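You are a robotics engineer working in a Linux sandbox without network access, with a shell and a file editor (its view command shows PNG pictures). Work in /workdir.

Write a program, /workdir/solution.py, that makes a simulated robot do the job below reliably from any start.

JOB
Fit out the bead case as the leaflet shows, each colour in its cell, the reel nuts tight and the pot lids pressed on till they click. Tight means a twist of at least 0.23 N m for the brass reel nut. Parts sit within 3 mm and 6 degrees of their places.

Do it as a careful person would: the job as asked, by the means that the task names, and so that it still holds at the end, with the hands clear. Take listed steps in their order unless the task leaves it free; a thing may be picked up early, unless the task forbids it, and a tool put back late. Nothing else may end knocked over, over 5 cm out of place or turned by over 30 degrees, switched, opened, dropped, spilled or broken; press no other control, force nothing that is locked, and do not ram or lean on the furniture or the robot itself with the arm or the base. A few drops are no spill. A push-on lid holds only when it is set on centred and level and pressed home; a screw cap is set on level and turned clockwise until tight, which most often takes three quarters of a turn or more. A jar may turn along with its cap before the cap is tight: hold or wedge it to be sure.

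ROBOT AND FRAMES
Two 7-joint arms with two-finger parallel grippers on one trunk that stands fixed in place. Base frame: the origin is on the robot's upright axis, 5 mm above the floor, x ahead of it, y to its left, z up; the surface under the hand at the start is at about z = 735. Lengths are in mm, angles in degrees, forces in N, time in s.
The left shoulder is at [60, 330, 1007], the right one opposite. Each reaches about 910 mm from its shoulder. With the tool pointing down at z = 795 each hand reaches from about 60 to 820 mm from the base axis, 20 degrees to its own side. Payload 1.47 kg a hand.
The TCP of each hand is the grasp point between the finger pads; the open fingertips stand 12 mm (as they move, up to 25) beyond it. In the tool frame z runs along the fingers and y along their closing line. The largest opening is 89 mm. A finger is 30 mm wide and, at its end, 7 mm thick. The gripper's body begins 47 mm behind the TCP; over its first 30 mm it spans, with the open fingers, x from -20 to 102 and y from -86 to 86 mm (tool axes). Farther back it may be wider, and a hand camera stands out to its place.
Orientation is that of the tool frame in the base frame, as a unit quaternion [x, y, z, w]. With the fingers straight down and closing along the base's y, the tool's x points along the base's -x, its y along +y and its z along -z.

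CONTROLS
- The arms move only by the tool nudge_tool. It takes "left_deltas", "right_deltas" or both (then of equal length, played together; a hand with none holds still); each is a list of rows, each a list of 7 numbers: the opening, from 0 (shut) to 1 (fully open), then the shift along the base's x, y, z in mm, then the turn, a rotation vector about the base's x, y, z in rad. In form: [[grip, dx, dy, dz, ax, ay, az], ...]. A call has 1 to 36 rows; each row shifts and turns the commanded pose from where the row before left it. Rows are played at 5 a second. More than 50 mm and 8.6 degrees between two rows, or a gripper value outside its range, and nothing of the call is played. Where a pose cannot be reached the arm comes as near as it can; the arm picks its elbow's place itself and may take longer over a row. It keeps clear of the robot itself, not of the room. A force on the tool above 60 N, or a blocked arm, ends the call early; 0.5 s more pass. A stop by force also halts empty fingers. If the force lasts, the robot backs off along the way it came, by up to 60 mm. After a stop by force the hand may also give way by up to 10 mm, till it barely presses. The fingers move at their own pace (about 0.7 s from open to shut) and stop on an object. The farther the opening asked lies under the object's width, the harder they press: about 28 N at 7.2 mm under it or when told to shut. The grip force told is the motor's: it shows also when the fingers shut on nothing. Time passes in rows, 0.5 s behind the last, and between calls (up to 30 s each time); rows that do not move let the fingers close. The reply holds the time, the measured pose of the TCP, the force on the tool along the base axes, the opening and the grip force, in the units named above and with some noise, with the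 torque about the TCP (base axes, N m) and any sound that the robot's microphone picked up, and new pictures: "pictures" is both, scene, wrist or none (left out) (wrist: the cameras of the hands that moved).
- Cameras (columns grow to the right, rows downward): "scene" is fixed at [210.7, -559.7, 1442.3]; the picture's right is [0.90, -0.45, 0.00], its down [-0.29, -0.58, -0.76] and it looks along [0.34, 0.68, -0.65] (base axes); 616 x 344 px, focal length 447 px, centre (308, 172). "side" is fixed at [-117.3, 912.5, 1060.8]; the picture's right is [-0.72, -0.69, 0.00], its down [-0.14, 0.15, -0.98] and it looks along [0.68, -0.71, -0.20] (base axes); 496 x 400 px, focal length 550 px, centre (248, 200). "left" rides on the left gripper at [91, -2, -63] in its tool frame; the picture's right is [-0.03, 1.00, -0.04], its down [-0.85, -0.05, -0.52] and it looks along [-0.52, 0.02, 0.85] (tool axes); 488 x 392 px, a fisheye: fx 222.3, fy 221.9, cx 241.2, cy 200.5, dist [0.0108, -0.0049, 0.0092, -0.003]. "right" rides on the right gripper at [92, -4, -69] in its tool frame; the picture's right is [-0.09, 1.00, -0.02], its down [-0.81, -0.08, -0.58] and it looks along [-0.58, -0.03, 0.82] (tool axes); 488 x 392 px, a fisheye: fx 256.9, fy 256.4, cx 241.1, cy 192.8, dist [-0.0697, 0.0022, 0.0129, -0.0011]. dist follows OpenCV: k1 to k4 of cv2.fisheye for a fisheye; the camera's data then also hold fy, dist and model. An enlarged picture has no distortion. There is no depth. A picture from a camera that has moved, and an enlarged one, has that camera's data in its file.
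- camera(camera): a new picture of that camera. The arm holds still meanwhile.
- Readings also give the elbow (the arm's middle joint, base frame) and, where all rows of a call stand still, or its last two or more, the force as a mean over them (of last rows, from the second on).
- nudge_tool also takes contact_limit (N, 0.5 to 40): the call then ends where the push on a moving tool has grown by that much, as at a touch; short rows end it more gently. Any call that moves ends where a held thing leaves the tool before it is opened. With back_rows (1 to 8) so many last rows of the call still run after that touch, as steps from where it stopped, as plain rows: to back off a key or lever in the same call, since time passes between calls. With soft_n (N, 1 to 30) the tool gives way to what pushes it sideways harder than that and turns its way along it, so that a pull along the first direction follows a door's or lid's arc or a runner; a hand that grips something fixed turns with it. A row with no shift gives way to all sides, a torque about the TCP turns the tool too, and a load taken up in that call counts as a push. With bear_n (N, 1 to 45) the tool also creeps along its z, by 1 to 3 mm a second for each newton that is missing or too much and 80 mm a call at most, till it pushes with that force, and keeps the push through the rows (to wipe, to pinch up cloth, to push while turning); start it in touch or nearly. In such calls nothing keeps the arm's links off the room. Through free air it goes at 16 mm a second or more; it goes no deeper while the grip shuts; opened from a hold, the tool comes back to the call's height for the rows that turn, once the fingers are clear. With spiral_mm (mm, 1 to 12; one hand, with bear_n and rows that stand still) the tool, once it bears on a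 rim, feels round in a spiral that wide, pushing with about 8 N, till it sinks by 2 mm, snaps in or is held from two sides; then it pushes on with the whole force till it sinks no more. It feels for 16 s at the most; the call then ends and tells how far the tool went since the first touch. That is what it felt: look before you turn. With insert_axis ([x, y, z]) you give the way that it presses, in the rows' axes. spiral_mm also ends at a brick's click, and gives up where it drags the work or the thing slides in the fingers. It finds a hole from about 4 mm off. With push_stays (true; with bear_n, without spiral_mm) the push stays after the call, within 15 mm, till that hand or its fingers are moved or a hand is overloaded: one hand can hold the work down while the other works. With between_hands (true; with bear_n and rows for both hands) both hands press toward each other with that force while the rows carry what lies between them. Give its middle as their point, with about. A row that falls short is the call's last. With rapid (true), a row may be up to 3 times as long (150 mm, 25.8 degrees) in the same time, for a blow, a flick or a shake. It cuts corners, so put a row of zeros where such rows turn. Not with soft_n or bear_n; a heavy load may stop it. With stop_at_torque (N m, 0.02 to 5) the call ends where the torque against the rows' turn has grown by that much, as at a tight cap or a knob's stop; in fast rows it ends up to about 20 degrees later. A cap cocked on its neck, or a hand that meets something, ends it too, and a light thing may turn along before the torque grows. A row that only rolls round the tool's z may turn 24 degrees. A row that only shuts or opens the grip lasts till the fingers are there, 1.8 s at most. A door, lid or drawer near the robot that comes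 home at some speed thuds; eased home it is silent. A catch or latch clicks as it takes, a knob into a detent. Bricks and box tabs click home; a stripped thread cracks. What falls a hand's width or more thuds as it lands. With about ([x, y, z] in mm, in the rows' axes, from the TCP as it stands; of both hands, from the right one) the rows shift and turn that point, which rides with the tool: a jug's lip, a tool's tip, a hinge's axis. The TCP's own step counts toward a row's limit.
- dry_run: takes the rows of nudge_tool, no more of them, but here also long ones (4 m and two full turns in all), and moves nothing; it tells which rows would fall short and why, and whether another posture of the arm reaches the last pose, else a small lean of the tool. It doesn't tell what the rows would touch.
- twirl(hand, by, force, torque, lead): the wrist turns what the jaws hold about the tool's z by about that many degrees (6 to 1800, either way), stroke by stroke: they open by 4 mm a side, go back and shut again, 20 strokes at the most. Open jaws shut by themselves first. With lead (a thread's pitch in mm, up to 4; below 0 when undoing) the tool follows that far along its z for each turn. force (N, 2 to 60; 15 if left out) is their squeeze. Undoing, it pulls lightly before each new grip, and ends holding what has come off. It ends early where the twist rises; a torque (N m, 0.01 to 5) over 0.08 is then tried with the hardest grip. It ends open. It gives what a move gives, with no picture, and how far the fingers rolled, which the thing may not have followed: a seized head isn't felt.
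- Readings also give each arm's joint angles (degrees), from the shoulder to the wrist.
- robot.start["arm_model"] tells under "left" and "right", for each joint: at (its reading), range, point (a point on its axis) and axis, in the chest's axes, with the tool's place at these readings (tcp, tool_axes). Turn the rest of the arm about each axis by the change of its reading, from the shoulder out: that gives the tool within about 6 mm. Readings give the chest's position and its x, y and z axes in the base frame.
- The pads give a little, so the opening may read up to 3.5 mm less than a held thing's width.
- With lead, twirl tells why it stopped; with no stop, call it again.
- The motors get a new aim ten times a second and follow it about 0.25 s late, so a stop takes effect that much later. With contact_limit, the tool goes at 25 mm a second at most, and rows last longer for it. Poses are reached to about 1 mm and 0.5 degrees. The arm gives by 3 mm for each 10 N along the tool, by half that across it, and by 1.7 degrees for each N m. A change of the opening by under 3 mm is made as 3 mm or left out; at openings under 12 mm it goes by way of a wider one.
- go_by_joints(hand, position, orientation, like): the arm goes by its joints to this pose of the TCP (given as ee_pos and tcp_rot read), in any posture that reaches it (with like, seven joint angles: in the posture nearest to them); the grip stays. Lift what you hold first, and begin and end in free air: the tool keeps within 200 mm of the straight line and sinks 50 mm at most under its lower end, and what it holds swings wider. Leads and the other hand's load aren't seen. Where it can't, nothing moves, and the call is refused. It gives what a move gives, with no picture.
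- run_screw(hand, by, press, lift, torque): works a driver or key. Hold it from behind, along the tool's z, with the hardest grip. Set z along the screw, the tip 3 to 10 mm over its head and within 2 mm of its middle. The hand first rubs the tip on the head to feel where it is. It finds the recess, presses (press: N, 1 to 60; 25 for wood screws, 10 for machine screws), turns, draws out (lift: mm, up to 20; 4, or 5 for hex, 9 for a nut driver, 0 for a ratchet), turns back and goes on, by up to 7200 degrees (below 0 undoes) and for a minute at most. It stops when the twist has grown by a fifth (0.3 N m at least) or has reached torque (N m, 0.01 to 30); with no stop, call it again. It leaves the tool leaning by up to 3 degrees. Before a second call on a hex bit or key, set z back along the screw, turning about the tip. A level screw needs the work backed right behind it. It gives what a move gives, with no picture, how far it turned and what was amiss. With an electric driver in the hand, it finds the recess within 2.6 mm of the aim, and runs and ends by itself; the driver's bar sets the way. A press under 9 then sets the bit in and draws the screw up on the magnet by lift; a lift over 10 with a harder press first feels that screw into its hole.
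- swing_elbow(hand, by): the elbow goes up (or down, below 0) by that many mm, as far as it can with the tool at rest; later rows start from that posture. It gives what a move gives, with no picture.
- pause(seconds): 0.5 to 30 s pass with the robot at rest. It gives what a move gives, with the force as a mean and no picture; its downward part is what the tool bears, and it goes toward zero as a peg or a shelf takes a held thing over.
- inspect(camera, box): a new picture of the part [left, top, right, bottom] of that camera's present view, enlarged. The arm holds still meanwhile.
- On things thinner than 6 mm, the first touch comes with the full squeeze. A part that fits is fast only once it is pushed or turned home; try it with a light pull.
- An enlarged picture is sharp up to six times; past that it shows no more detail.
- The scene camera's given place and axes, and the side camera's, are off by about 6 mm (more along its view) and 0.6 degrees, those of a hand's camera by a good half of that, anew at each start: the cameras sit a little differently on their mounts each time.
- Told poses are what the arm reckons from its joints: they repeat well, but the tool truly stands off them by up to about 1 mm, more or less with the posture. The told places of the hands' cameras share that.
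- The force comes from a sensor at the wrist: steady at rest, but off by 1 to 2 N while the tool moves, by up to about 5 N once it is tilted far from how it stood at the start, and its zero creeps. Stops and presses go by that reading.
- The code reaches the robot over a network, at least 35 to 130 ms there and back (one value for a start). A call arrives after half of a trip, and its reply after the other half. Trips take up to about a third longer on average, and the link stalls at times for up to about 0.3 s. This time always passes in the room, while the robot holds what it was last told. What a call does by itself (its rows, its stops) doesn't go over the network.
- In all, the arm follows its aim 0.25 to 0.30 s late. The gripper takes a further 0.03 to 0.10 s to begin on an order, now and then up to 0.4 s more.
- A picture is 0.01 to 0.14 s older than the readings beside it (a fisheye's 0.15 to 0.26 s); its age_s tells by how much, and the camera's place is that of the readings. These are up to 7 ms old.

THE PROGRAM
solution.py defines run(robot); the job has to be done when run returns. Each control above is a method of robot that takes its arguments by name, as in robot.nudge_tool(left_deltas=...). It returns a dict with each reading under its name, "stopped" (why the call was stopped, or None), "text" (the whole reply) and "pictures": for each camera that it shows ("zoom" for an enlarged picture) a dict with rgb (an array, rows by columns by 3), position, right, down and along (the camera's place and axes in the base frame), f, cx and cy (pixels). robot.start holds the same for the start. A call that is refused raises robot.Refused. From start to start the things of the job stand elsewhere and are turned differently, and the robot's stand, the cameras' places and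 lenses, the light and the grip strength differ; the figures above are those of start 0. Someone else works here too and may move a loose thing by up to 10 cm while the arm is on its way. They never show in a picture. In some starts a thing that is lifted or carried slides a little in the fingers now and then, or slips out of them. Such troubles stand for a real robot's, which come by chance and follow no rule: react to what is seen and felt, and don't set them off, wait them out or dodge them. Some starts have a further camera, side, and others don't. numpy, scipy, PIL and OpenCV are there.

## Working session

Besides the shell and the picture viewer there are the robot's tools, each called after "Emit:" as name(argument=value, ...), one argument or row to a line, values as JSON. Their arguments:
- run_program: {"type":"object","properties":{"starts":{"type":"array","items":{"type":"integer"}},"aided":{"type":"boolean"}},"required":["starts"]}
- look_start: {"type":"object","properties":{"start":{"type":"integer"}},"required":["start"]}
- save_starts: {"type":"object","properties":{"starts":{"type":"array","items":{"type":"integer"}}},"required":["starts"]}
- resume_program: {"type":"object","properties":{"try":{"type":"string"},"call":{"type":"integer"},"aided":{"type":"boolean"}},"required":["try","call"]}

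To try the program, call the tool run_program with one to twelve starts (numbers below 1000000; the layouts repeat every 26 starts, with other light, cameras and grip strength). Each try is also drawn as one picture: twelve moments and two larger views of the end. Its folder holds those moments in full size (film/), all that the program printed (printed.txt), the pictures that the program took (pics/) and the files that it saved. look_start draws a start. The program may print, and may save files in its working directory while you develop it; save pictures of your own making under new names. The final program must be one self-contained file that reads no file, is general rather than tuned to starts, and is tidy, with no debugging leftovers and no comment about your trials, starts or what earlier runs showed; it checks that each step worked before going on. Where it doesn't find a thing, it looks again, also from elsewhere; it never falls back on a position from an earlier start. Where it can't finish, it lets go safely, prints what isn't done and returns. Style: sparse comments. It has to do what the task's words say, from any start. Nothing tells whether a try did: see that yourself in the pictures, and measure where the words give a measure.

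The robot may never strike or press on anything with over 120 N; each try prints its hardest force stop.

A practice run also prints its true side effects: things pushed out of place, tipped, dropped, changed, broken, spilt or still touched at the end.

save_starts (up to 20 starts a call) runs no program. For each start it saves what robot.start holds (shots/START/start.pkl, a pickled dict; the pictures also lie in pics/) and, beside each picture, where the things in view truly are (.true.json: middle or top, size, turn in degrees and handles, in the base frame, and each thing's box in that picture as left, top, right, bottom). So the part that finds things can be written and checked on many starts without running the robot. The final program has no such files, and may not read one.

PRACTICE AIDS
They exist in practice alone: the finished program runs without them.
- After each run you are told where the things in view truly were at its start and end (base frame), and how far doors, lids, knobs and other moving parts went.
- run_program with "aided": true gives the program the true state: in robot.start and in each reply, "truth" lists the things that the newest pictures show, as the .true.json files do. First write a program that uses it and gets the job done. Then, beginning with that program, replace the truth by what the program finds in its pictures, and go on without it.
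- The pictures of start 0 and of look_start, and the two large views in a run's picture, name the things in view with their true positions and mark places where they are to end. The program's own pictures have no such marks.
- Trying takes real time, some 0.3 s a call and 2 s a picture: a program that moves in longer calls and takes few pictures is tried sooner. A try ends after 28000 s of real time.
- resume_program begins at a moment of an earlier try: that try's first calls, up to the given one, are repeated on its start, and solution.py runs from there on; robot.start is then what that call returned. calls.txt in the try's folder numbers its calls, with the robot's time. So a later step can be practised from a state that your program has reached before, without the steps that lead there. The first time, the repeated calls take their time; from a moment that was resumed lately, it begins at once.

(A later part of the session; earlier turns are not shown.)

View /workdir/tmp/a.png

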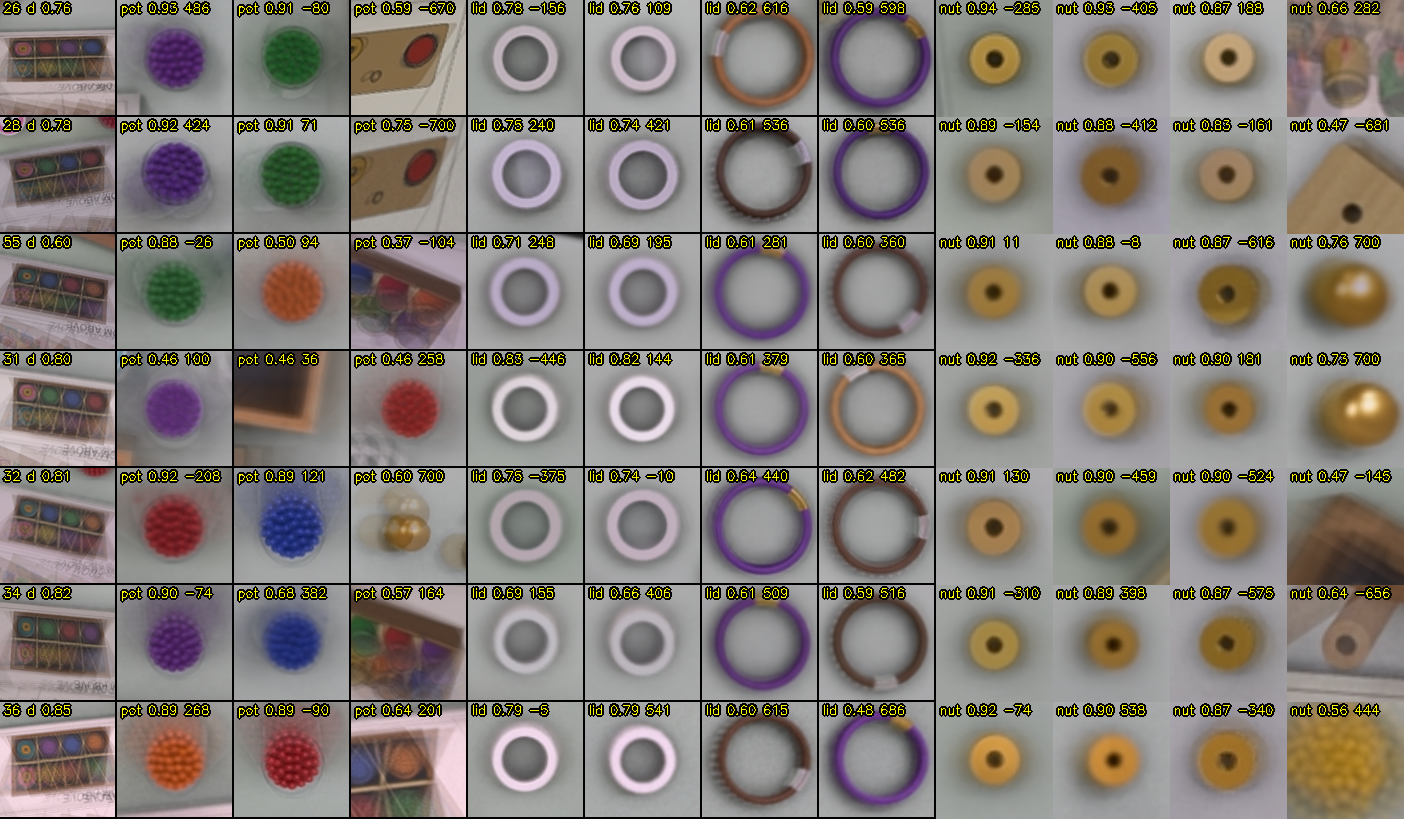

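```bash
cd /workdir; ls; ls src dev runs | head -100; wc -l src/*; cat src/a_base.py src/b_hand.py
```

```text
dev
pics
runs
shots
solution.py
src
start0
tmp
dev:
a1.py
a2.py
a3.py
a4.py
b1.py
b2.py
c1.py
e1.py
e10.py
e11.py
e12.py
e13.py
e14.py
e15.py
e16.py
e2.py
e3.py
e4.py
e5.py
e6.py
e7.py
e8.py
e9.py
off.py
sh.py
v0.py
wrap.py
x0.py
x1.py

runs:
002_start0
004_start0
005_start0
005_start26
006_start26
007_start26
008_start26
009_start26
010_start26
011_start26
012_start26
013_start26
014_start26
015_start26
016_start26
017_start26
020_start27
020_start29
021_start26
021_start28
021_start30
021_start31
021_start32
021_start33
021_start34
021_start35
021_start36
021_start37
021_start53
021_start55

src:
a_base.py
b_hand.py
c_edges.py
d_find.py
   99 src/a_base.py
  105 src/b_hand.py
   96 src/c_edges.py
  132 src/d_find.py
  432 total
"""Fits out the bead case: dividers, reels, nuts, pots and lids, in the leaflet's order.

Lengths are in mm and angles in degrees. Part sizes are nominal; the set's true scale is measured on the case.
"""
import cv2
import numpy as np
from scipy import ndimage
from scipy.optimize import least_squares, linear_sum_assignment
from scipy.spatial.transform import Rotation

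UP = np.array([0., 0., 1.])
norm = np.linalg.norm


class Trouble(Exception):
    """A step did not work; it may be tried again."""


def rz(angle):
    c, s = np.cos(np.radians(angle)), np.sin(np.radians(angle))
    return np.array([[c, -s, 0], [s, c, 0], [0, 0, 1]])


def spin(vector):
    return Rotation.from_rotvec(vector, degrees=True).as_matrix()


def turn_between(a, b):
    return Rotation.from_matrix(b @ a.T).as_rotvec(degrees=True)


def wrap(angle, period=360):
    return (angle + period / 2) % period - period / 2


def bearing(v):
    return np.degrees(np.arctan2(v[1], v[0]))


def flat(v):
    return np.asarray(v, float) * [1, 1, 0]


def tool(heading, lean=0):
    """Tool axes with the camera side toward heading and the fingers leaning that way from straight down."""
    return rz(heading) @ spin([0, -lean, 0]) @ np.diag([1., -1, -1])


def attitude(axes):
    return bearing([-axes[1, 1], axes[0, 1]]), np.degrees(np.arctan2(axes[2, 0], -axes[2, 2]))


def circle(count):
    a = np.linspace(0, 2 * np.pi, count, endpoint=False)
    return np.c_[np.cos(a), np.sin(a), 0 * a]


def corners(*ranges):
    return np.stack(np.meshgrid(*ranges, indexing='ij'), -1).reshape(-1, len(ranges)).astype(float)


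def fingertip(opening):
    """How far the fingertips stand beyond the TCP."""
    return float(np.interp(opening, [4, 20, 30, 44, 50, 60, 70, 80, 89], [25, 25.4, 25.1, 23.8, 23, 21.3, 18.9, 15.8, 12.4]))


class View:
    """An enlarged picture with its camera's place."""

    def __init__(self, picture, hand=None):
        self.rgb = picture['rgb']
        u, _, vt = np.linalg.svd([picture['right'], picture['down'], picture['along']])
        self.told = np.array(picture['position'], float), u @ vt
        self.f, self.centre = picture['f'], np.array([picture['cx'], picture['cy']]) - 0.5
        pixels = self.rgb[::4, ::4].reshape(-1, 3)
        self.white = np.median(pixels[pixels.min(1) >= 0.65 * np.percentile(pixels.min(1), 90)], axis=0) + 1
        self.tool = hand and (hand.pos, hand.axes, hand.opening)
        self.correct(hand.mount if hand else np.zeros(6))

    def correct(self, mount):
        pos, axes = self.told
        self.pos, self.axes = pos + mount[:3] @ axes, spin(mount[3:]).T @ axes

    def project(self, points):
        v = (points - self.pos) @ self.axes.T
        return self.centre + self.f * v[..., :2] / np.maximum(v[..., 2:], 1e-3)

    def ray(self, pixels):
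        x = (pixels - self.centre) / self.f
        return np.concatenate([x, np.ones_like(x[..., :1])], -1) @ self.axes

    def on_level(self, pixels, z):
        d = self.ray(pixels)
        return self.pos + d * ((z - self.pos[2]) / d[..., 2])[..., None]

    def sample(self, pixels, image=None):
        image = self.rgb.astype(np.float32) if image is None else image
        grid = np.clip(pixels, -9, 9999).astype(np.float32).reshape(-1, pixels.shape[-2], 2)
        return cv2.remap(image, grid, None, cv2.INTER_LINEAR).reshape(pixels.shape[:-1] + image.shape[2:])


class Hand:
    OPEN = 89.

    def __init__(self, robot, name):
        self.robot, self.name = robot, name
        self.side = 1 if name == 'left' else -1
        self.model, self.lens = robot.start['arm_model'][name], robot.start['pictures'][name]
        self.shoulder = np.add(robot.start['chest position'], self.model['point'][0])
        self.mount = np.zeros(6)
        self.read(robot.start)
        self.aim, self.jaw = (self.pos, self.axes), self.opening
        self.lens_pos = (self.lens['position'] - self.pos) @ self.axes
        self.lens_axes = np.array([self.lens[k] for k in ('right', 'down', 'along')]) @ self.axes

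    def read(self, reply):
        def get(key):
            return np.array(reply[f'{self.name}_{key}'], float)
        self.pos, self.axes = get('ee_pos'), Rotation.from_quat(get('tcp_rot')).as_matrix()
        self.force = get('mean force' if f'{self.name}_mean force' in reply else 'ft_force')
        self.torque, self.opening, self.joints = get('wrist_torque'), float(get('opening')), get('joint angles')
        self.stopped, self.text = reply.get('stopped'), reply.get('text', '')

    def play(self, steps, **options):
        """Plays rows of (shift, turn in degrees) with the jaws as last set."""
        for i in range(0, len(steps), 36):
            rows = [[float(v) for v in (min(self.jaw / self.OPEN, 1), *shift, *np.radians(turn))]
                    for shift, turn in steps[i:i + 36]]
            self.read(self.robot.nudge_tool(**{f'{self.name}_deltas': rows}, **options))
            if self.stopped:
                self.aim = self.pos, self.axes
                return False
            for shift, turn in steps[i:i + 36]:
                self.aim = self.aim[0] + shift, spin(turn) @ self.aim[1]
        return True

    def rest(self, rows=2):
        self.play([STILL] * rows)

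    def jaws(self, opening):
        self.jaw = opening
        self.rest(1)

    def twist(self, pos, heading):
        return wrap(heading - bearing(pos - self.shoulder))

    def path(self, pos, axes, start=None):
        """Poses along a straight move that eases out and keeps the last joint off its dead zone."""
        pos0, axes0 = start or self.aim
        (heading0, lean0), (heading1, lean1) = attitude(axes0), attitude(axes)
        sweep = self.twist(pos, heading1) - self.twist(pos0, heading0)
        sweep += wrap(bearing(pos - self.shoulder) - bearing(pos0 - self.shoulder))
        tilt = turn_between(axes0, rz(-sweep) @ axes)
        count = int(max(norm(pos - pos0) / 42, np.hypot(sweep, norm(tilt)) / 8.3)) + 1
        shares = np.cumsum([1.] * count + [0.5, 0.2])
        return [(pos0 + t * (pos - pos0), rz(t * sweep) @ spin(t * tilt) @ axes0) for t in shares / shares[-1]]

    def steps(self, poses):
        poses = [self.aim] + poses
        return [(b[0] - a[0], turn_between(a[1], b[1])) for a, b in zip(poses, poses[1:])]

    def go(self, pos, axes=None, via=()):
        """Moves through free air and makes sure that the tool has arrived."""
        pos, axes = np.array(pos, float), self.aim[1] if axes is None else axes
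        for _ in range(3):
            poses = []
            for pose in [*via, (pos, axes)]:
                poses += self.path(*pose, poses[-1] if poses else None)
            if not self.play(self.steps(poses) + [STILL]):
                raise Trouble(f'the {self.name} hand was stopped on its way')
            via, miss, skew = (), self.pos - pos, turn_between(axes, self.axes)
            if norm(miss) < 2.5 and norm(skew) < 1.2:
                self.aim = pos + 0.3 * miss, spin(0.3 * skew) @ axes
                return
            self.rest()
            self.aim = self.pos, self.axes
        raise Trouble(f'the {self.name} hand does not reach its aim')

    def park(self):
        quat = Rotation.from_matrix(tool(40 * self.side)).as_quat()
        self.read(self.robot.go_by_joints(hand=self.name, position=[330., 560. * self.side, 1030.],
                                          orientation=quat.tolist(), like=[-40., -20., 0., 135., 0., 65., 0.]))
        self.aim = self.pos, self.axes

    def look(self, points):
        """An enlarged picture from this hand's camera that takes in the points."""
        lens = self.lens
        v = ((points - self.pos) @ self.axes - self.lens_pos) @ self.lens_axes.T
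        off_axis = norm(v[:, :2], axis=1) + 1e-9
        angle = np.arctan2(off_axis, v[:, 2])
        radius = angle * np.polyval([*lens['dist'][::-1], 1], angle ** 2)
        pixels = [lens['cx'], lens['cy']] + v[:, :2] * (radius / off_axis)[:, None] * [lens['f'], lens['fy']]
        return View(enlarge(self.robot, self.name, pixels, lens['rgb'].shape), self)


STILL = np.zeros(3), np.zeros(3)


def enlarge(robot, camera, pixels, shape):
    size = np.array(shape[1::-1])
    half = np.clip(np.ptp(pixels, axis=0).max() / 2, 25, size.min() / 2)
    middle = np.clip((pixels.min(0) + pixels.max(0)) / 2, half, size - half)
    box = np.round([*(middle - half), *(middle + half)]).astype(int).tolist()
    return robot.inspect(camera=camera, box=box)['pictures']['zoom']
```

```bash
cd /workdir; cat src/c_edges.py src/d_find.py; cat dev/wrap.py dev/off.py
```

```text
RED, BLUE, LIGHT = np.array([1., 0, 0]), np.array([0, 0, 1.]), np.full(3, 1 / 3)


def gripper_boxes(opening):
    """The hand as boxes (low corner, high corner) in its tool frame."""
    tip, y = fingertip(opening), opening / 2
    wide = max(60, y + 42)
    half = np.array([[[-15, y, tip - 42], [15, y + 7, tip]], [[-7, y, tip - 42], [7, y + 14, tip - 11]],
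                     [[-18, y, -60], [18, y + 27, tip - 41]], [[-20, 0, -80], [20, wide, tip - 58]],
                     [[-42, 0, -300], [48, 64, -58]], [[48, 0, -130], [112, 26, -45]]])
    return np.concatenate([half, np.sort(half * [1, -1, 1], axis=1)])


def seen(view, points):
    """Which points lie in the picture and are not behind the camera's own fingers."""
    pixels = view.project(points)
    good = ((pixels > 2) & (pixels < np.array(view.rgb.shape[1::-1]) - 3)).all(-1)
    if view.tool:
        pos, axes, opening = view.tool
        eye, rays = (view.pos - pos) @ axes, (points - view.pos) @ axes + 1e-9
        for low, high in gripper_boxes(opening):
            if high[0] < eye[0]:
                a, b = (low - 1 - eye) / rays, (high + 1 - eye) / rays
                enter, leave = np.minimum(a, b).max(-1), np.maximum(a, b).min(-1)
                good &= (enter > leave) | (enter > 1) | (leave < 0)
    return good


def edge(points, along, across, change):
    """Rows of: point, direction of the edge, direction across it, and the colour that grows that way."""
    return np.hstack(np.broadcast_arrays(np.atleast_2d(points), along, across, change)).astype(float)


def line(a, b, across, change, count):
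    along = np.subtract(b, a)
    return edge(np.linspace(a, b, count), along / norm(along), across, change)


def hoop(radius, z, change, count=48):
    return edge(radius * circle(count) + z * UP, np.cross(UP, circle(count)), circle(count), change)


def match_edges(view, edges, pos, axes, reach):
    """Seeks each edge point up to reach mm across its edge; gives the rows found, their pixels and normals."""
    points = pos + edges[:, :3] @ axes.T
    pixels = view.project(points)
    along = view.project(points + 0.1 * edges[:, 3:6] @ axes.T) - pixels
    normals = along[:, ::-1] * [1, -1] / (norm(along, axis=1)[:, None] + 1e-9)
    across = view.project(points + 0.1 * edges[:, 6:9] @ axes.T) - pixels
    normals *= np.sign((normals * across).sum(1))[:, None]
    width = float(np.clip(reach * view.f / norm(pos - view.pos), 2, 60))
    offsets = np.arange(-int(2 * width) - 4, int(2 * width) + 5) / 2
    image = cv2.GaussianBlur(view.rgb.astype(np.float32), (0, 0), 0.7)
    grid = pixels[:, None] + offsets[:, None] * normals[:, None]
    profile = sum(view.sample(grid + k * (normals[:, ::-1] * [1, -1])[:, None], image) for k in (-1.5, 0, 1.5)) / 3
    slope = ndimage.gaussian_filter1d(profile, 1.2, axis=1, order=1, mode='nearest') * 2 / view.white.mean()
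    score = np.where(edges[:, 9:].any(1)[:, None], (slope * edges[:, None, 9:]).sum(2), norm(slope, axis=2) / 2)
    score *= ((grid > 3) & (grid < np.array(view.rgb.shape[1::-1]) - 4)).all(2)
    best = (score * np.exp(-0.5 * (offsets / width) ** 2))[:, 4:-4].argmax(1) + 4
    before, peak, after = (score[np.arange(len(edges)), best + k] for k in (-1, 0, 1))
    found = seen(view, points) & (peak > 0.012) & (peak >= before) & (peak >= after)
    shift = offsets[best] + 0.25 * (after - before) / np.maximum(2 * peak - before - after, 1e-9)
    return found, pixels + shift[:, None] * normals, normals, seen(view, points).sum()


def fit(views, shape, place, spread, reaches=(4, 2, 1)):
    """Fits a shape to the pictures' edges.

    place(x) gives the shape's position and scaled axes; x starts at zero and is expected within spread.
    shape(eye) gives the edges to be seen from eye, in the shape's own frame.
    Returns x and the share of the edge points that agree with it.
    """
    spread = np.array(spread, float)
    x, share = 0 * spread, 0.
    for reach in reaches:
        pos, axes = place(x)
        matches, total = [], 0
        for view in views:
            edges = shape(np.linalg.solve(axes, view.pos - pos))
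            found, pixels, normals, count = match_edges(view, edges, pos, axes, reach)
            grain = np.hypot(0.4, 0.12 * view.f / norm(pos - view.pos))
            matches.append((view, edges[found, :3], pixels[found], normals[found] / grain))
            total += count

        def misses(x):
            pos, axes = place(x)
            return np.concatenate([((v.project(pos + p @ axes.T) - at) * n).sum(1) for v, p, at, n in matches])
        for soft in (4 * reach, 2 * reach, reach, reach):
            miss = misses(x)
            slopes = np.array([misses(x + step) - miss for step in np.diag(spread * 1e-3)]).T * 1e3
            weighted = slopes.T * 0.2 / (1 + (miss / max(soft, 1)) ** 2)
            x = x - spread * np.linalg.solve(weighted @ slopes + np.eye(len(x)), weighted @ miss + x / spread)
        share = (abs(misses(x)) < 2.5).sum() / max(total, 20)
    return x, share


RIM, FLOOR, PITCH, POST_TIP = 36.4, 7., 56.7, 53.9
RADIUS = {'reel': 22., 'nut': 11., 'pot': 22., 'lid': 22.8}
HALF_LENGTH = {'long divider': 114.7, 'short divider': 58.}
HEIGHT = {'reel': 33.3, 'nut': 12., 'pot': 52.8, 'lid': 10.8, 'long divider': 29.4, 'short divider': 29.4}
BEADS_TOP, THICKNESS, STAND_FOOT = 43., 3.7, 4.6


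def blend(views, grid):
    """The colours at a grid of points as a mean over the views, with the table's colour as white."""
    total, weights = np.zeros(grid.shape, np.float32), np.full(grid.shape[:2], 1e-4, np.float32)
    for view in views:
        coarse = grid[::4, ::4]
        rays = coarse - view.pos
        weight = ndimage.uniform_filter(seen(view, coarse) * 1., 5) * 2 - 1
        weight = np.maximum(weight, 0) ** 2 * (rays[..., 2] / norm(rays, axis=2)) ** 4
        for box in ndimage.find_objects((weight > 1e-3) * 1):
            part = tuple(slice(4 * b.start, 4 * b.stop) for b in box)
            fine = cv2.resize(weight[box], grid[part].shape[1::-1])
            total[part] += fine[..., None] * (view.sample(view.project(grid[part])) / view.white - 1)
            weights[part] += fine
    return 1 + total / weights[..., None]


def level(middle, half, step):
    x, y = (np.arange(-int(h / step), int(h / step) + 1) * step for h in np.broadcast_to(half, 2))
    return middle + corners(x, y, [0]).reshape(len(x), len(y), 3)


def hsv(colours):
    colours = np.asarray(colours, np.float32)
    return np.moveaxis(cv2.cvtColor(colours.reshape(-1, 1, 3), cv2.COLOR_RGB2HSV).reshape(colours.shape), -1, 0)


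def ramp(value, zero, one):
    return np.clip((value - zero) / (one - zero), 0, 1)


def correlate(image, pattern, mask, noise):
    """Normalised correlation; contrast below noise counts for little."""
    image, mask = image.astype(np.float32), mask / mask.sum()
    pattern = pattern - (pattern * mask).sum()
    pattern = pattern / np.sqrt((pattern ** 2 * mask).sum())
    variance = cv2.filter2D(image ** 2, -1, mask) - cv2.filter2D(image, -1, mask) ** 2
    return cv2.filter2D(image, -1, pattern * mask) / np.sqrt(np.maximum(variance, 0) + noise ** 2)


def peaks(score, count, gap):
    score, found = score.copy(), []
    for _ in range(count):
        i, j = np.unravel_index(score.argmax(), score.shape)
        found.append(((i, j), float(score[i, j])))
        cv2.circle(score, (int(j), int(i)), int(gap), -1, -1)
    return found


def round_score(kind, image, step):
    """How much each spot of a level picture looks like the top of this kind of part; step is in nominal mm."""
    r = norm(level(0 * UP, RADIUS[kind] + 6, step), axis=2)
    hue, saturation, value = hsv(image)

    def mean(feature, low, high):
        band = ((r >= low) & (r < high)).astype(float)
        return cv2.filter2D(feature.astype(np.float32), -1, band / band.sum())

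    def band(low, high):
        return ramp(r, low - 0.8, low + 0.8) * ramp(r, high + 0.8, high - 0.8)
    if kind == 'lid':
        score = correlate(image.min(2), band(16, 22.3) + 0.3 * (r < 16), (r > 13) & (r < 26), 0.03)
        return score * ramp(mean(saturation, 0, 21), 0.3, 0.2)
    if kind == 'reel':
        score = correlate(image.min(2), band(3.5, 12.8) + band(20.2, 22), r < 22, 0.04)
        return score * ramp(mean(saturation, 14, 19), 0.15, 0.3)
    if kind == 'nut':
        score = correlate(image[..., 0] + image[..., 1] - 2 * image[..., 2], band(3.3, 11), r < 15, 0.08)
        return score * ramp(mean(abs(hue - 42) < 22, 5, 10), 0.5, 0.85)
    grain = abs(value - cv2.GaussianBlur(value, (0, 0), 2.5 / step)) / (value + 0.1)
    score = correlate(saturation, band(-9, 20), r < 27, 0.05)
    return score * ramp(mean(saturation, 0, 15), 0.3, 0.45) * ramp(mean(grain, 0, 13), 0.015, 0.04)


def spot_round(kind, views, middle, half, scale, count):
    """The likeliest places of such parts standing on the level of middle: (foot, score, colour)."""
    rise, step = scale * (BEADS_TOP if kind == 'pot' else HEIGHT[kind]) * UP, 1.25
    points = level(middle + rise, half, step)
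    image = blend(views, points)
    low, high = {'reel': (14.5, 18.5), 'pot': (0, 14)}.get(kind, (5, 10))
    spots = []
    for at, score in peaks(round_score(kind, image, step / scale), count, 1.8 * RADIUS[kind] / step):
        r = norm(points - points[at], axis=2) / scale
        spots.append((points[at] - rise, score, np.median(image[(r > low) & (r < high)], axis=0)))
    return spots


def spot_dividers(kinds, views, middle, half, scale, yaws=range(180)):
    """The likeliest place of each divider, long before short: (foot, score, yaw)."""
    rise, step = scale * HEIGHT[kinds[0]] * UP, 1.5
    points = level(middle + rise, half, step)
    red, green, blue = np.moveaxis(blend(views, points), 2, 0)
    ridge = cv2.morphologyEx(red + green - blue, cv2.MORPH_TOPHAT, cv2.getStructuringElement(cv2.MORPH_ELLIPSE, (7, 7)))
    ridge = ramp(ridge, 0, 0.35) * ramp(red / (green + 0.01), 1.36, 1.24) * ramp(blue / (green + 0.01), 0.99, 0.92)
    spots = []
    for kind in kinds:
        length = scale * HALF_LENGTH[kind]
        offsets, best = level(0 * UP, length + 14, step), (-1,)
        for yaw in yaws:
            along, across, _ = np.moveaxis(abs(offsets @ rz(yaw)), 2, 0)
            top, beyond = ramp(across, 2.5, 0.5) * (along < length), (across < 3) & (abs(along - length - 8) < 5)
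            score = cv2.filter2D(ridge, -1, (top - beyond) / top.sum())
            at = np.unravel_index(score.argmax(), score.shape)
            best = max(best, (float(score[at]), at, yaw))
        score, at, yaw = best
        spots.append((points[at] - rise, score, yaw))
        ridge[(abs((points - points[at]) @ rz(yaw)) < [length + 10, 12, 1]).all(2)] = 0
    return spots


def spot_case(views, middle, half):
    """The case's rough place, from its dark lining inside the brown rim: (rim's middle, score, yaw)."""
    points, offsets = level(middle, half, 4), level(0 * UP, 160, 4)
    image = blend(views, points)
    dark, brown = ramp(image.max(2), 0.75, 0.45), ramp(image[..., 0] - image[..., 2], 0.05, 0.25)
    best = (-9,)
    for yaw in range(0, 180, 3):
        out = (abs(offsets @ rz(yaw))[..., :2] - [124, 65]).max(2)
        lining, rim, around = out < -18, abs(out + 5) < 6, abs(out - 14) < 5
        score = (cv2.filter2D(dark, -1, lining / lining.sum() - around / around.sum()) +
                 cv2.filter2D(brown, -1, rim / rim.sum() - lining / lining.sum()))
        at = np.unravel_index(score.argmax(), score.shape)
        best = max(best, (float(score[at]) / 2, at, yaw))
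    return points[best[1]], best[0], best[2]


# ---- dev wrapper ----
import pickle, time, traceback
np.set_printoptions(precision=2, suppress=True, linewidth=200)
LOG=[]; TAG=['']
class Spy:
    def __init__(s,robot): s.r=robot; s.start=robot.start; s.Refused=robot.Refused; s.last=robot.start; s.n=0; s.truth=robot.start.get('truth')
    def __getattr__(s,name):
        if name.startswith('__'): raise AttributeError(name)
        def call(**k):
            s.n+=1
            r=getattr(s.r,name)(**k)
            if 'left_ee_pos' in r: s.last=r
            if r.get('truth'): s.truth=r['truth']
            if name=='inspect':
                p=dict(r['pictures']['zoom']); p.pop('rgb'); c=k['camera']
                e=dict(tag=TAG[0],n=s.n,t=s.last.get('time_s'),hand=c,pic=p,box=k['box'],truth=r.get('truth'))
                if c in('left','right'): e.update(p=s.last[c+'_ee_pos'],quat=s.last[c+'_tcp_rot'],o=s.last[c+'_opening'],q=s.last[c+'_joint angles'])
                LOG.append(e)
            return r
        return call
def run(robot):
    try: main(Spy(robot))
    finally: pickle.dump(dict(start=robot.start,log=LOG),open('log.pkl','wb'))
import glob,pickle,sys,os,time
for _f in sorted(glob.glob('/workdir/src/*.py')): exec(compile(open(_f).read(),_f,'exec'))
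np.set_printoptions(precision=2, suppress=True, linewidth=200)
class FH: pass
def load(run,tags=None,mounts=None):
    if not run.startswith('/'): run='/workdir/runs/'+run
    D=pickle.load(open(run+'/log.pkl','rb')); F=sorted(glob.glob(run+'/pics/*_zoom.png'),key=lambda f:int(os.path.basename(f).split('_')[0]))[-len(D['log']):]
    assert len(F)==len(D['log']),(len(F),len(D['log']))
    V=[]
    for e,f in zip(D['log'],F):
        if tags and not any(e['tag'].startswith(t) for t in tags): continue
        h=None
        if 'p' in e:
            h=FH(); h.pos=np.array(e['p']); h.axes=Rotation.from_quat(e['quat']).as_matrix(); h.opening=e['o']; h.mount=(mounts or D.get('mounts') or {}).get(e['hand'],np.zeros(6))
        v=View(dict(e['pic'],rgb=cv2.imread(f)[...,::-1].copy()),h); v.tag=e['tag']; v.hand=e['hand']; v.e=e; v.file=f; V.append(v)
    return D,V
def truths(D):
    T={}
    for e in [D['start']]+D['log']:
        for t in e.get('truth') or []: T[(t['name'],tuple(np.round(np.array(t['centre'])/8)))]=t
    return list(T.values())
def tile(ims,cols,out='/workdir/tmp/a.png',scale=1):
    if scale!=1: ims=[cv2.resize(np.asarray(i,np.float32),None,fx=scale,fy=scale,interpolation=cv2.INTER_AREA if scale<1 else cv2.INTER_CUBIC) for i in ims]
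    h=max(i.shape[0] for i in ims); w=max(i.shape[1] for i in ims); rows=(len(ims)+cols-1)//cols
    M=np.zeros((rows*h,cols*w,3),np.uint8)
    for k,i in enumerate(ims): M[k//cols*h:k//cols*h+i.shape[0],k%cols*w:k%cols*w+i.shape[1]]=np.clip(i if i.ndim==3 else i[...,None],0,255)
    if out: cv2.imwrite(out,M[...,::-1])
    return M
def dots(im,px,col=(255,0,0),r=0):
    for p in np.reshape(px,(-1,2)):
        if np.all(np.abs(p)<5000): cv2.circle(im,(int(round(p[0])),int(round(p[1]))),r,col,-1)
    return im
def label(im,t,at=(3,12)): cv2.putText(im,t,at,0,.42,(0,0,0),3); cv2.putText(im,t,at,0,.42,(255,255,0),1); return im
```

```bash
cd /workdir; cat dev/b1.py dev/b2.py dev/c1.py
```

```text
exec(open('/workdir/dev/off.py').read())
G=dict(L=120,W=63.35,l=111.5,w=54.85,H=36.4,Lb=120,Wb=63.35)
def case_edges(eye,G=G,ids=False):
    E=[];I=[]
    for k,(a,b,ai,bi,ab) in enumerate([(G['L'],G['W'],G['l'],G['w'],G['Lb']),(G['W'],G['L'],G['w'],G['l'],G['Wb'])]*2):
        R=rz(90*k); out=R[:,0]; n=int(b/3); H=G['H']
        def ln(d,h,z,ch,i): E.append(line(R@[d,-h+3,z],R@[d,h-3,z],out,ch,n)); I.extend([i+('L' if k%2==0 else 'W')]*n)
        if eye@out<a-3: ln(a,b,H,BLUE,'far')
        elif (eye@out-a)/eye[2]>.12: ln(ab,b,0,BLUE,'foot'); ln(a,b,H,-RED,'near')
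        ln(ai,bi,H,RED,'inF' if eye@out<ai else 'inN')
    return (np.vstack(E),np.array(I)) if ids else np.vstack(E)
if __name__=='__main__':
  out={}
  for s in [26,53,28,55,30,31,32,33,34,35,36,37]:
    D,V=load(f'021_start{s}',['survey','case'])
    t=[t for t in truths(D) if 'case' in t['name']][0]; C=np.r_[t['centre'][:2],t['foot_top_z'][0]]; sc=t['size'][0]/240
    V=[v for v in V if seen(v,C+corners([-60,60],[-60,60],[20])).sum()>=2]
    def place(x):
        for v in V: v.correct(x[5:11] if v.hand=='left' else x[11:17])
        return C+x[:3],rz(t['yaw']+x[3])*sc*(1+x[4])
    t0=time.time()
    x,sh=fit(V,case_edges,place,[2,2,2,1,.01]+([3,3,3,.5,.5,.5])*2,(12,10,8,6,5,4,3,2,1,1))
    pos,axes=place(x)
    res={};pv=[]
    for v in V:
        E,I=case_edges(np.linalg.solve(axes,v.pos-pos),ids=True); f,px,n,_=match_edges(v,E,pos,axes,1)
        P=pos+E[:,:3]@axes.T; g=((v.project(P+E[:,6:9]@axes.T)-v.project(P))*n).sum(1)
        r=((px-v.project(P))*n).sum(1)/g
        if v.tag=='case':
            for i in set(I): res.setdefault(i,[]).extend(r[f&(I==i)])
            y,_=fit([v],case_edges,lambda y:(pos+y[:3],rz(y[3])@axes),[2,2,2,1],(1,1)); pv.append(y)
    print(s,len(V),round(sh,2),x[:4],round(x[4]*100,2),x[5:11],x[11:],round(time.time()-t0,1),'single-view sd',np.std(pv,0))
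    if 0: print("",{str(k):round(float(np.median(r)),2) for k,r in sorted(res.items())})
    out[s]=dict(left=x[5:11],right=x[11:],pos=pos,yaw=t['yaw']+x[3],scale=sc*(1+x[4]))
  pickle.dump(out,open('/workdir/tmp/cal.pkl','wb'))
exec(open('/workdir/dev/off.py').read())
cal=pickle.load(open('/workdir/tmp/cal.pkl','rb'))
out={}
for s in [26,53,28,55,30,31,32,34,35,36,37]:
    c=cal[s]; k=c['scale']; z=c['pos'][2]; t0=time.time()
    D,V=load(f'021_start{s}',['survey']); T=truths(D)
    p,sc,yaw=spot_case(V,np.array([580,0,775]),(380,700)); print(s,'case',(p-c['pos'])[:2].round(),round(sc,2),round(wrap(yaw-c['yaw'],180),1),end=' | ')
    D,V=load(f'021_start{s}',['survey'],c); out[s]={}
    def err(p,kind): return int(min([norm(p[:2]-t['centre'][:2]) for t in T if t['name'].endswith(kind)]+[99]))
    for p,sc,yaw in spot_dividers(['long divider']+['short divider']*4,V,np.array([580,0,z+3]),(380,700),k,range(0,180,2)): print(f'{sc:.2f}/{err(p,"divider")}',end=' ')
    for kind,n in [('pot',6),('reel',2),('lid',6),('nut',3)]:
        print('|',kind,end=' ')
        out[s][kind]=spot_round(kind,V,np.array([580,0,z]),(380,700),k,n+2)
        for p,sc,col in out[s][kind]: e=err(p,kind); print(f'{sc:.2f}'+(f'/{e}' if e<30 else f'@{p[1]:.0f}' if kind=='nut' else ''),end=' ')
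    print(round(time.time()-t0),flush=True)
pickle.dump(out,open('/workdir/tmp/spots.pkl','wb'))
def cone(h,pitch,side,half):
    d=np.array([[-np.tan(np.radians(a)),np.tan(np.radians(b)),1] for a,b in [(pitch-half,side),(pitch+half,side),(pitch,side-half),(pitch,side+half)]])
    return h.pos+(h.lens_pos+300*d)@h.axes.T
def main(robot):
    Hs=[Hand(robot,n) for n in ('left','right')]
    for h in Hs: h.park()
    c=[t for t in robot.start['truth'] if 'case' in t['name']][0]; C=np.array(c['centre'])
    box=C+corners([-135,135],[-75,75],[-30,15])@rz(c['yaw']).T*c['size'][0]/240
    for h in Hs:
        for i,(x,y,lean) in enumerate([(340,480,16),(340,290,16),(340,100,16),(560,100,28),(560,290,28),(560,480,28)]):
            try: h.go([x,y*h.side,1100],tool(0,lean))
            except Trouble as e: print(e,x,y,h.pos,h.joints)
            TAG[0]='survey'
            for side in (-20,20): h.look(cone(h,17,side,25))
        for y in (400,250):
            h.go([500,y*h.side,980],tool(-80*h.side,35)); TAG[0]='finger'
            for sg in (-1,1): h.look(h.pos+corners([-17,17],[42*sg,58*sg],[-30,15])@h.axes.T)
        h.jaws(30); h.rest(); TAG[0]='f30'; h.look(h.pos+corners([-17,17],[-28,28],[-18,27])@h.axes.T); h.jaws(89)
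        for tw,z,lean in [(-120,150,0),(-60,260,0),(0,150,0),(0,200,30),(60,260,0),(120,150,0)]:
            ax=tool(bearing(C-h.shoulder)+tw,lean)
            p=C+z*UP; p=p-flat(ax@[50-z*.25,0,z])
            d=flat(p-h.shoulder); p-=d/norm(d)*max(0,norm(d)-(600 if z<200 else 520)-lean*3)
            try: h.go(p,ax)
            except Trouble as e: print(e,tw,p,h.pos,h.joints)
            TAG[0]='case'; h.look(box)
        h.park()
    print(robot.last['time_s'])
```

View /workdir/start0/pics/000_scene.png

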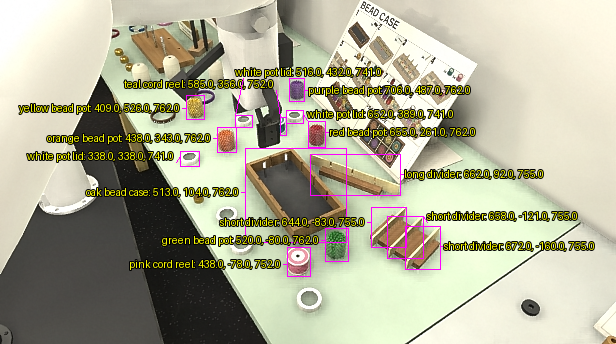

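```bash
cd /workdir; cat dev/x0.py dev/x1.py | head -220; ls runs/021_start26 runs/021_start26/pics | head -80; ls shots
```

```text
import time, pickle
import numpy as np, cv2
from scipy.spatial.transform import Rotation as Rot
np.set_printoptions(precision=2, suppress=True, linewidth=200)
def rz(d): return Rot.from_euler('z', d, degrees=True).as_matrix()
def down(yaw, lean=0):
    return rz(yaw) @ Rot.from_euler('y', -lean, degrees=True).as_matrix() @ np.diag([-1., 1, -1])
LOG=[]
class H:
    def __init__(s, robot, name):
        s.robot, s.name = robot, name
        s.read(robot.start); s.grip = s.opening/88.8 if robot.start[name+'_grip_force']<1 else 0.
        s.grip=min(1,s.grip)
    def read(s, r):
        n = s.name; s.r=r
        s.p = np.array(r[n+'_ee_pos'], float); s.R = Rot.from_quat(r[n+'_tcp_rot']).as_matrix()
        s.f = np.array(r[n+'_ft_force']); s.t = np.array(r[n+'_wrist_torque']); s.opening = r[n+'_opening']; s.q = np.array(r[n+'_joint angles'])
        return r
    def show(s, tag=''):
        r=s.r; known=('ee_pos','tcp_rot','ft_force','wrist_torque','opening','grip_force','joint angles','elbow','chest','time_s')
        extra=[l for l in r['text'].split('\n') if not any(l.split(':')[0].endswith(k) or l.startswith('chest') for k in known)]
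        extra=[l[:260] for l in extra if 'allow a turn' not in l and 'mean force' not in l and not l.startswith('stopped in row')]
        e=Rot.from_matrix(s.R@np.diag([-1.,1,-1])).as_euler('ZYX',degrees=True)
        print(tag, 't',r.get('time_s'), s.p, e, 'F', s.f, 'T', s.t, 'o', s.opening, r[s.name+'_grip_force'], 'q7', int(s.q[6]), (r['stopped'] or '')[:70], extra)
    def rows(s, rows, **k):
        return s.read(s.robot.nudge_tool(**{s.name+'_deltas': [[float(v) for v in r] for r in rows]}, **k))
    def go(s, p, R=None, grip=None, step=45, spin=0, hold=0, **k):
        if grip is not None: s.grip = grip
        R = s.R if R is None else R
        d = np.array(p, float) - s.p
        R0=s.R; w = Rot.from_matrix(R @ (rz(spin)@R0).T).as_rotvec()
        n = int(max(1, np.ceil(np.linalg.norm(d)/step), np.ceil((np.degrees(np.linalg.norm(w))+abs(spin))/8)))
        Rs=[Rot.from_rotvec(w*i/n).as_matrix()@rz(spin*i/n)@R0 for i in range(n+1)]
        rows = [[s.grip, *(d/n), *Rot.from_matrix(Rs[i+1]@Rs[i].T).as_rotvec()] for i in range(n)]+[[s.grip,0,0,0,0,0,0]]*hold
        for i in range(0, len(rows), 36):
            r = s.rows(rows[i:i+36], **k)
            if r['stopped']: break
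        return r
    def by(s,d,**k): return s.go(s.p+np.array(d,float),**k)
    def jaws(s,mm):
        s.grip=float(np.clip(mm/88.8,0,1)); return s.rows([[s.grip,0,0,0,0,0,0]])
    def gbj(s,p,R,like=None):
        k={} if like is None else dict(like=[float(v) for v in like])
        return s.read(s.robot.go_by_joints(hand=s.name,position=[float(v) for v in p],orientation=[float(v) for v in Rot.from_matrix(R).as_quat()],**k))
    def fish(s,P):
        c=s.robot.start['pictures'].get(s.name) if not hasattr(s,'c0') else None
        if not hasattr(s,'c0'):
            s.c0=s.robot.camera(camera=s.name)['pictures'][s.name]; c=s.c0
            s.ct=s.R.T@(c['position']-s.p); s.cR=s.R.T@np.array([c['right'],c['down'],c['along']]).T
        c=s.c0; v=(s.R@s.cR).T@(np.array(P)-s.p-s.R@s.ct)
        r=np.hypot(v[0],v[1]); th=np.arctan2(r,v[2]); k=c['dist']; td=th*(1+k[0]*th**2+k[1]*th**4+k[2]*th**6+k[3]*th**8)
        return np.array([c['cx']+c['f']*td*v[0]/r, c['cy']+c['fy']*td*v[1]/r]), np.linalg.norm(v)
    def zoom(s,P,rad,tag=''):
        u,d=s.fish(P); h=s.c0['f']*np.arctan(rad/d)
        box=[u[0]-h*1.245,u[1]-h,u[0]+h*1.245,u[1]+h]
        box=[int(np.clip(round(v),0,m)) for v,m in zip(box,[488,392,488,392])]
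        r=s.robot.inspect(camera=s.name,box=box)
        LOG.append(dict(tag=tag,hand=s.name,p=s.p,R=s.R,q=s.q,o=s.opening,box=box,pic=r['pictures']['zoom'],truth=r.get('truth')))
        return r
    def shot(s,tag=''):
        r=s.robot.camera(camera=s.name)
        LOG.append(dict(tag=tag,hand=s.name,p=s.p,R=s.R,q=s.q,o=s.opening,pic=r['pictures'][s.name],truth=r.get('truth')))
        return r
def fixed(robot,cam,P,rad,tag='',_c={}):
    if cam not in _c: _c[cam]=robot.camera(camera=cam)['pictures'][cam]
    c=_c[cam]; v=np.array([c['right'],c['down'],c['along']])@(np.array(P)-c['position'])
    u=np.array([c['cx'],c['cy']])+c['f']*v[:2]/v[2]; h=c['f']*rad/v[2]; Hh,W=c['rgb'].shape[:2]
    box=[int(np.clip(round(v),0,m)) for v,m in zip([u[0]-h,u[1]-h,u[0]+h,u[1]+h],[W,Hh,W,Hh])]
    r=robot.inspect(camera=cam,box=box); LOG.append(dict(tag=tag,hand=cam,pic=r['pictures']['zoom'],truth=r.get('truth'))); return r
def run(robot):
    try: main(robot)
    finally: pickle.dump(LOG,open('log.pkl','wb'))
def exact(h,p,R=None,**k):
    h.go(p,R,hold=2,**k)
def rest(h,tag=''):
    h.rows([[h.grip,0,0,0,0,0,0]]*2); h.show(tag)
C=np.array([512.54,104.23,735.3]); Rc=rz(93.37); Z=np.array([0,0,1.])
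def park(h):
    s=1 if h.name=='left' else -1
    h.gbj([330,s*560,1000],down(180+s*40),like=[-40,-20,0,140,0,60,0]); h.show('park'); print(h.q)
def case(h):
    print([(t['name'],t['centre'],t['yaw'],t['tilt']) for t in LOG[-1]['truth']][:4])
runs/021_start26:
calls.txt
film
film.png
log.pkl
pics
printed.txt
solution.py

runs/021_start26/pics:
000_left.json
000_left.png
000_right.json
000_right.png
000_scene.json
000_scene.png
000_side.json
000_side.png
005_zoom.json
005_zoom.png
006_zoom.json
006_zoom.png
008_zoom.json
008_zoom.png
009_zoom.json
009_zoom.png
012_zoom.json
012_zoom.png
013_zoom.json
013_zoom.png
015_zoom.json
015_zoom.png
016_zoom.json
016_zoom.png
018_zoom.json
018_zoom.png
019_zoom.json
019_zoom.png
022_zoom.json
022_zoom.png
023_zoom.json
023_zoom.png
025_zoom.json
025_zoom.png
026_zoom.json
026_zoom.png
029_zoom.json
029_zoom.png
030_zoom.json
030_zoom.png
033_zoom.json
033_zoom.png
037_zoom.json
037_zoom.png
039_zoom.json
039_zoom.png
042_zoom.json
042_zoom.png
044_zoom.json
044_zoom.png
047_zoom.json
047_zoom.png
049_zoom.json
049_zoom.png
053_zoom.json
053_zoom.png
054_zoom.json
054_zoom.png
056_zoom.json
056_zoom.png
057_zoom.json
057_zoom.png
060_zoom.json
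060_zoom.png
061_zoom.json
061_zoom.png
063_zoom.json
063_zoom.png
064_zoom.json
064_zoom.png
0
1
10
11
2
26
27
3
4
5
52
53
6
7
8
9
```

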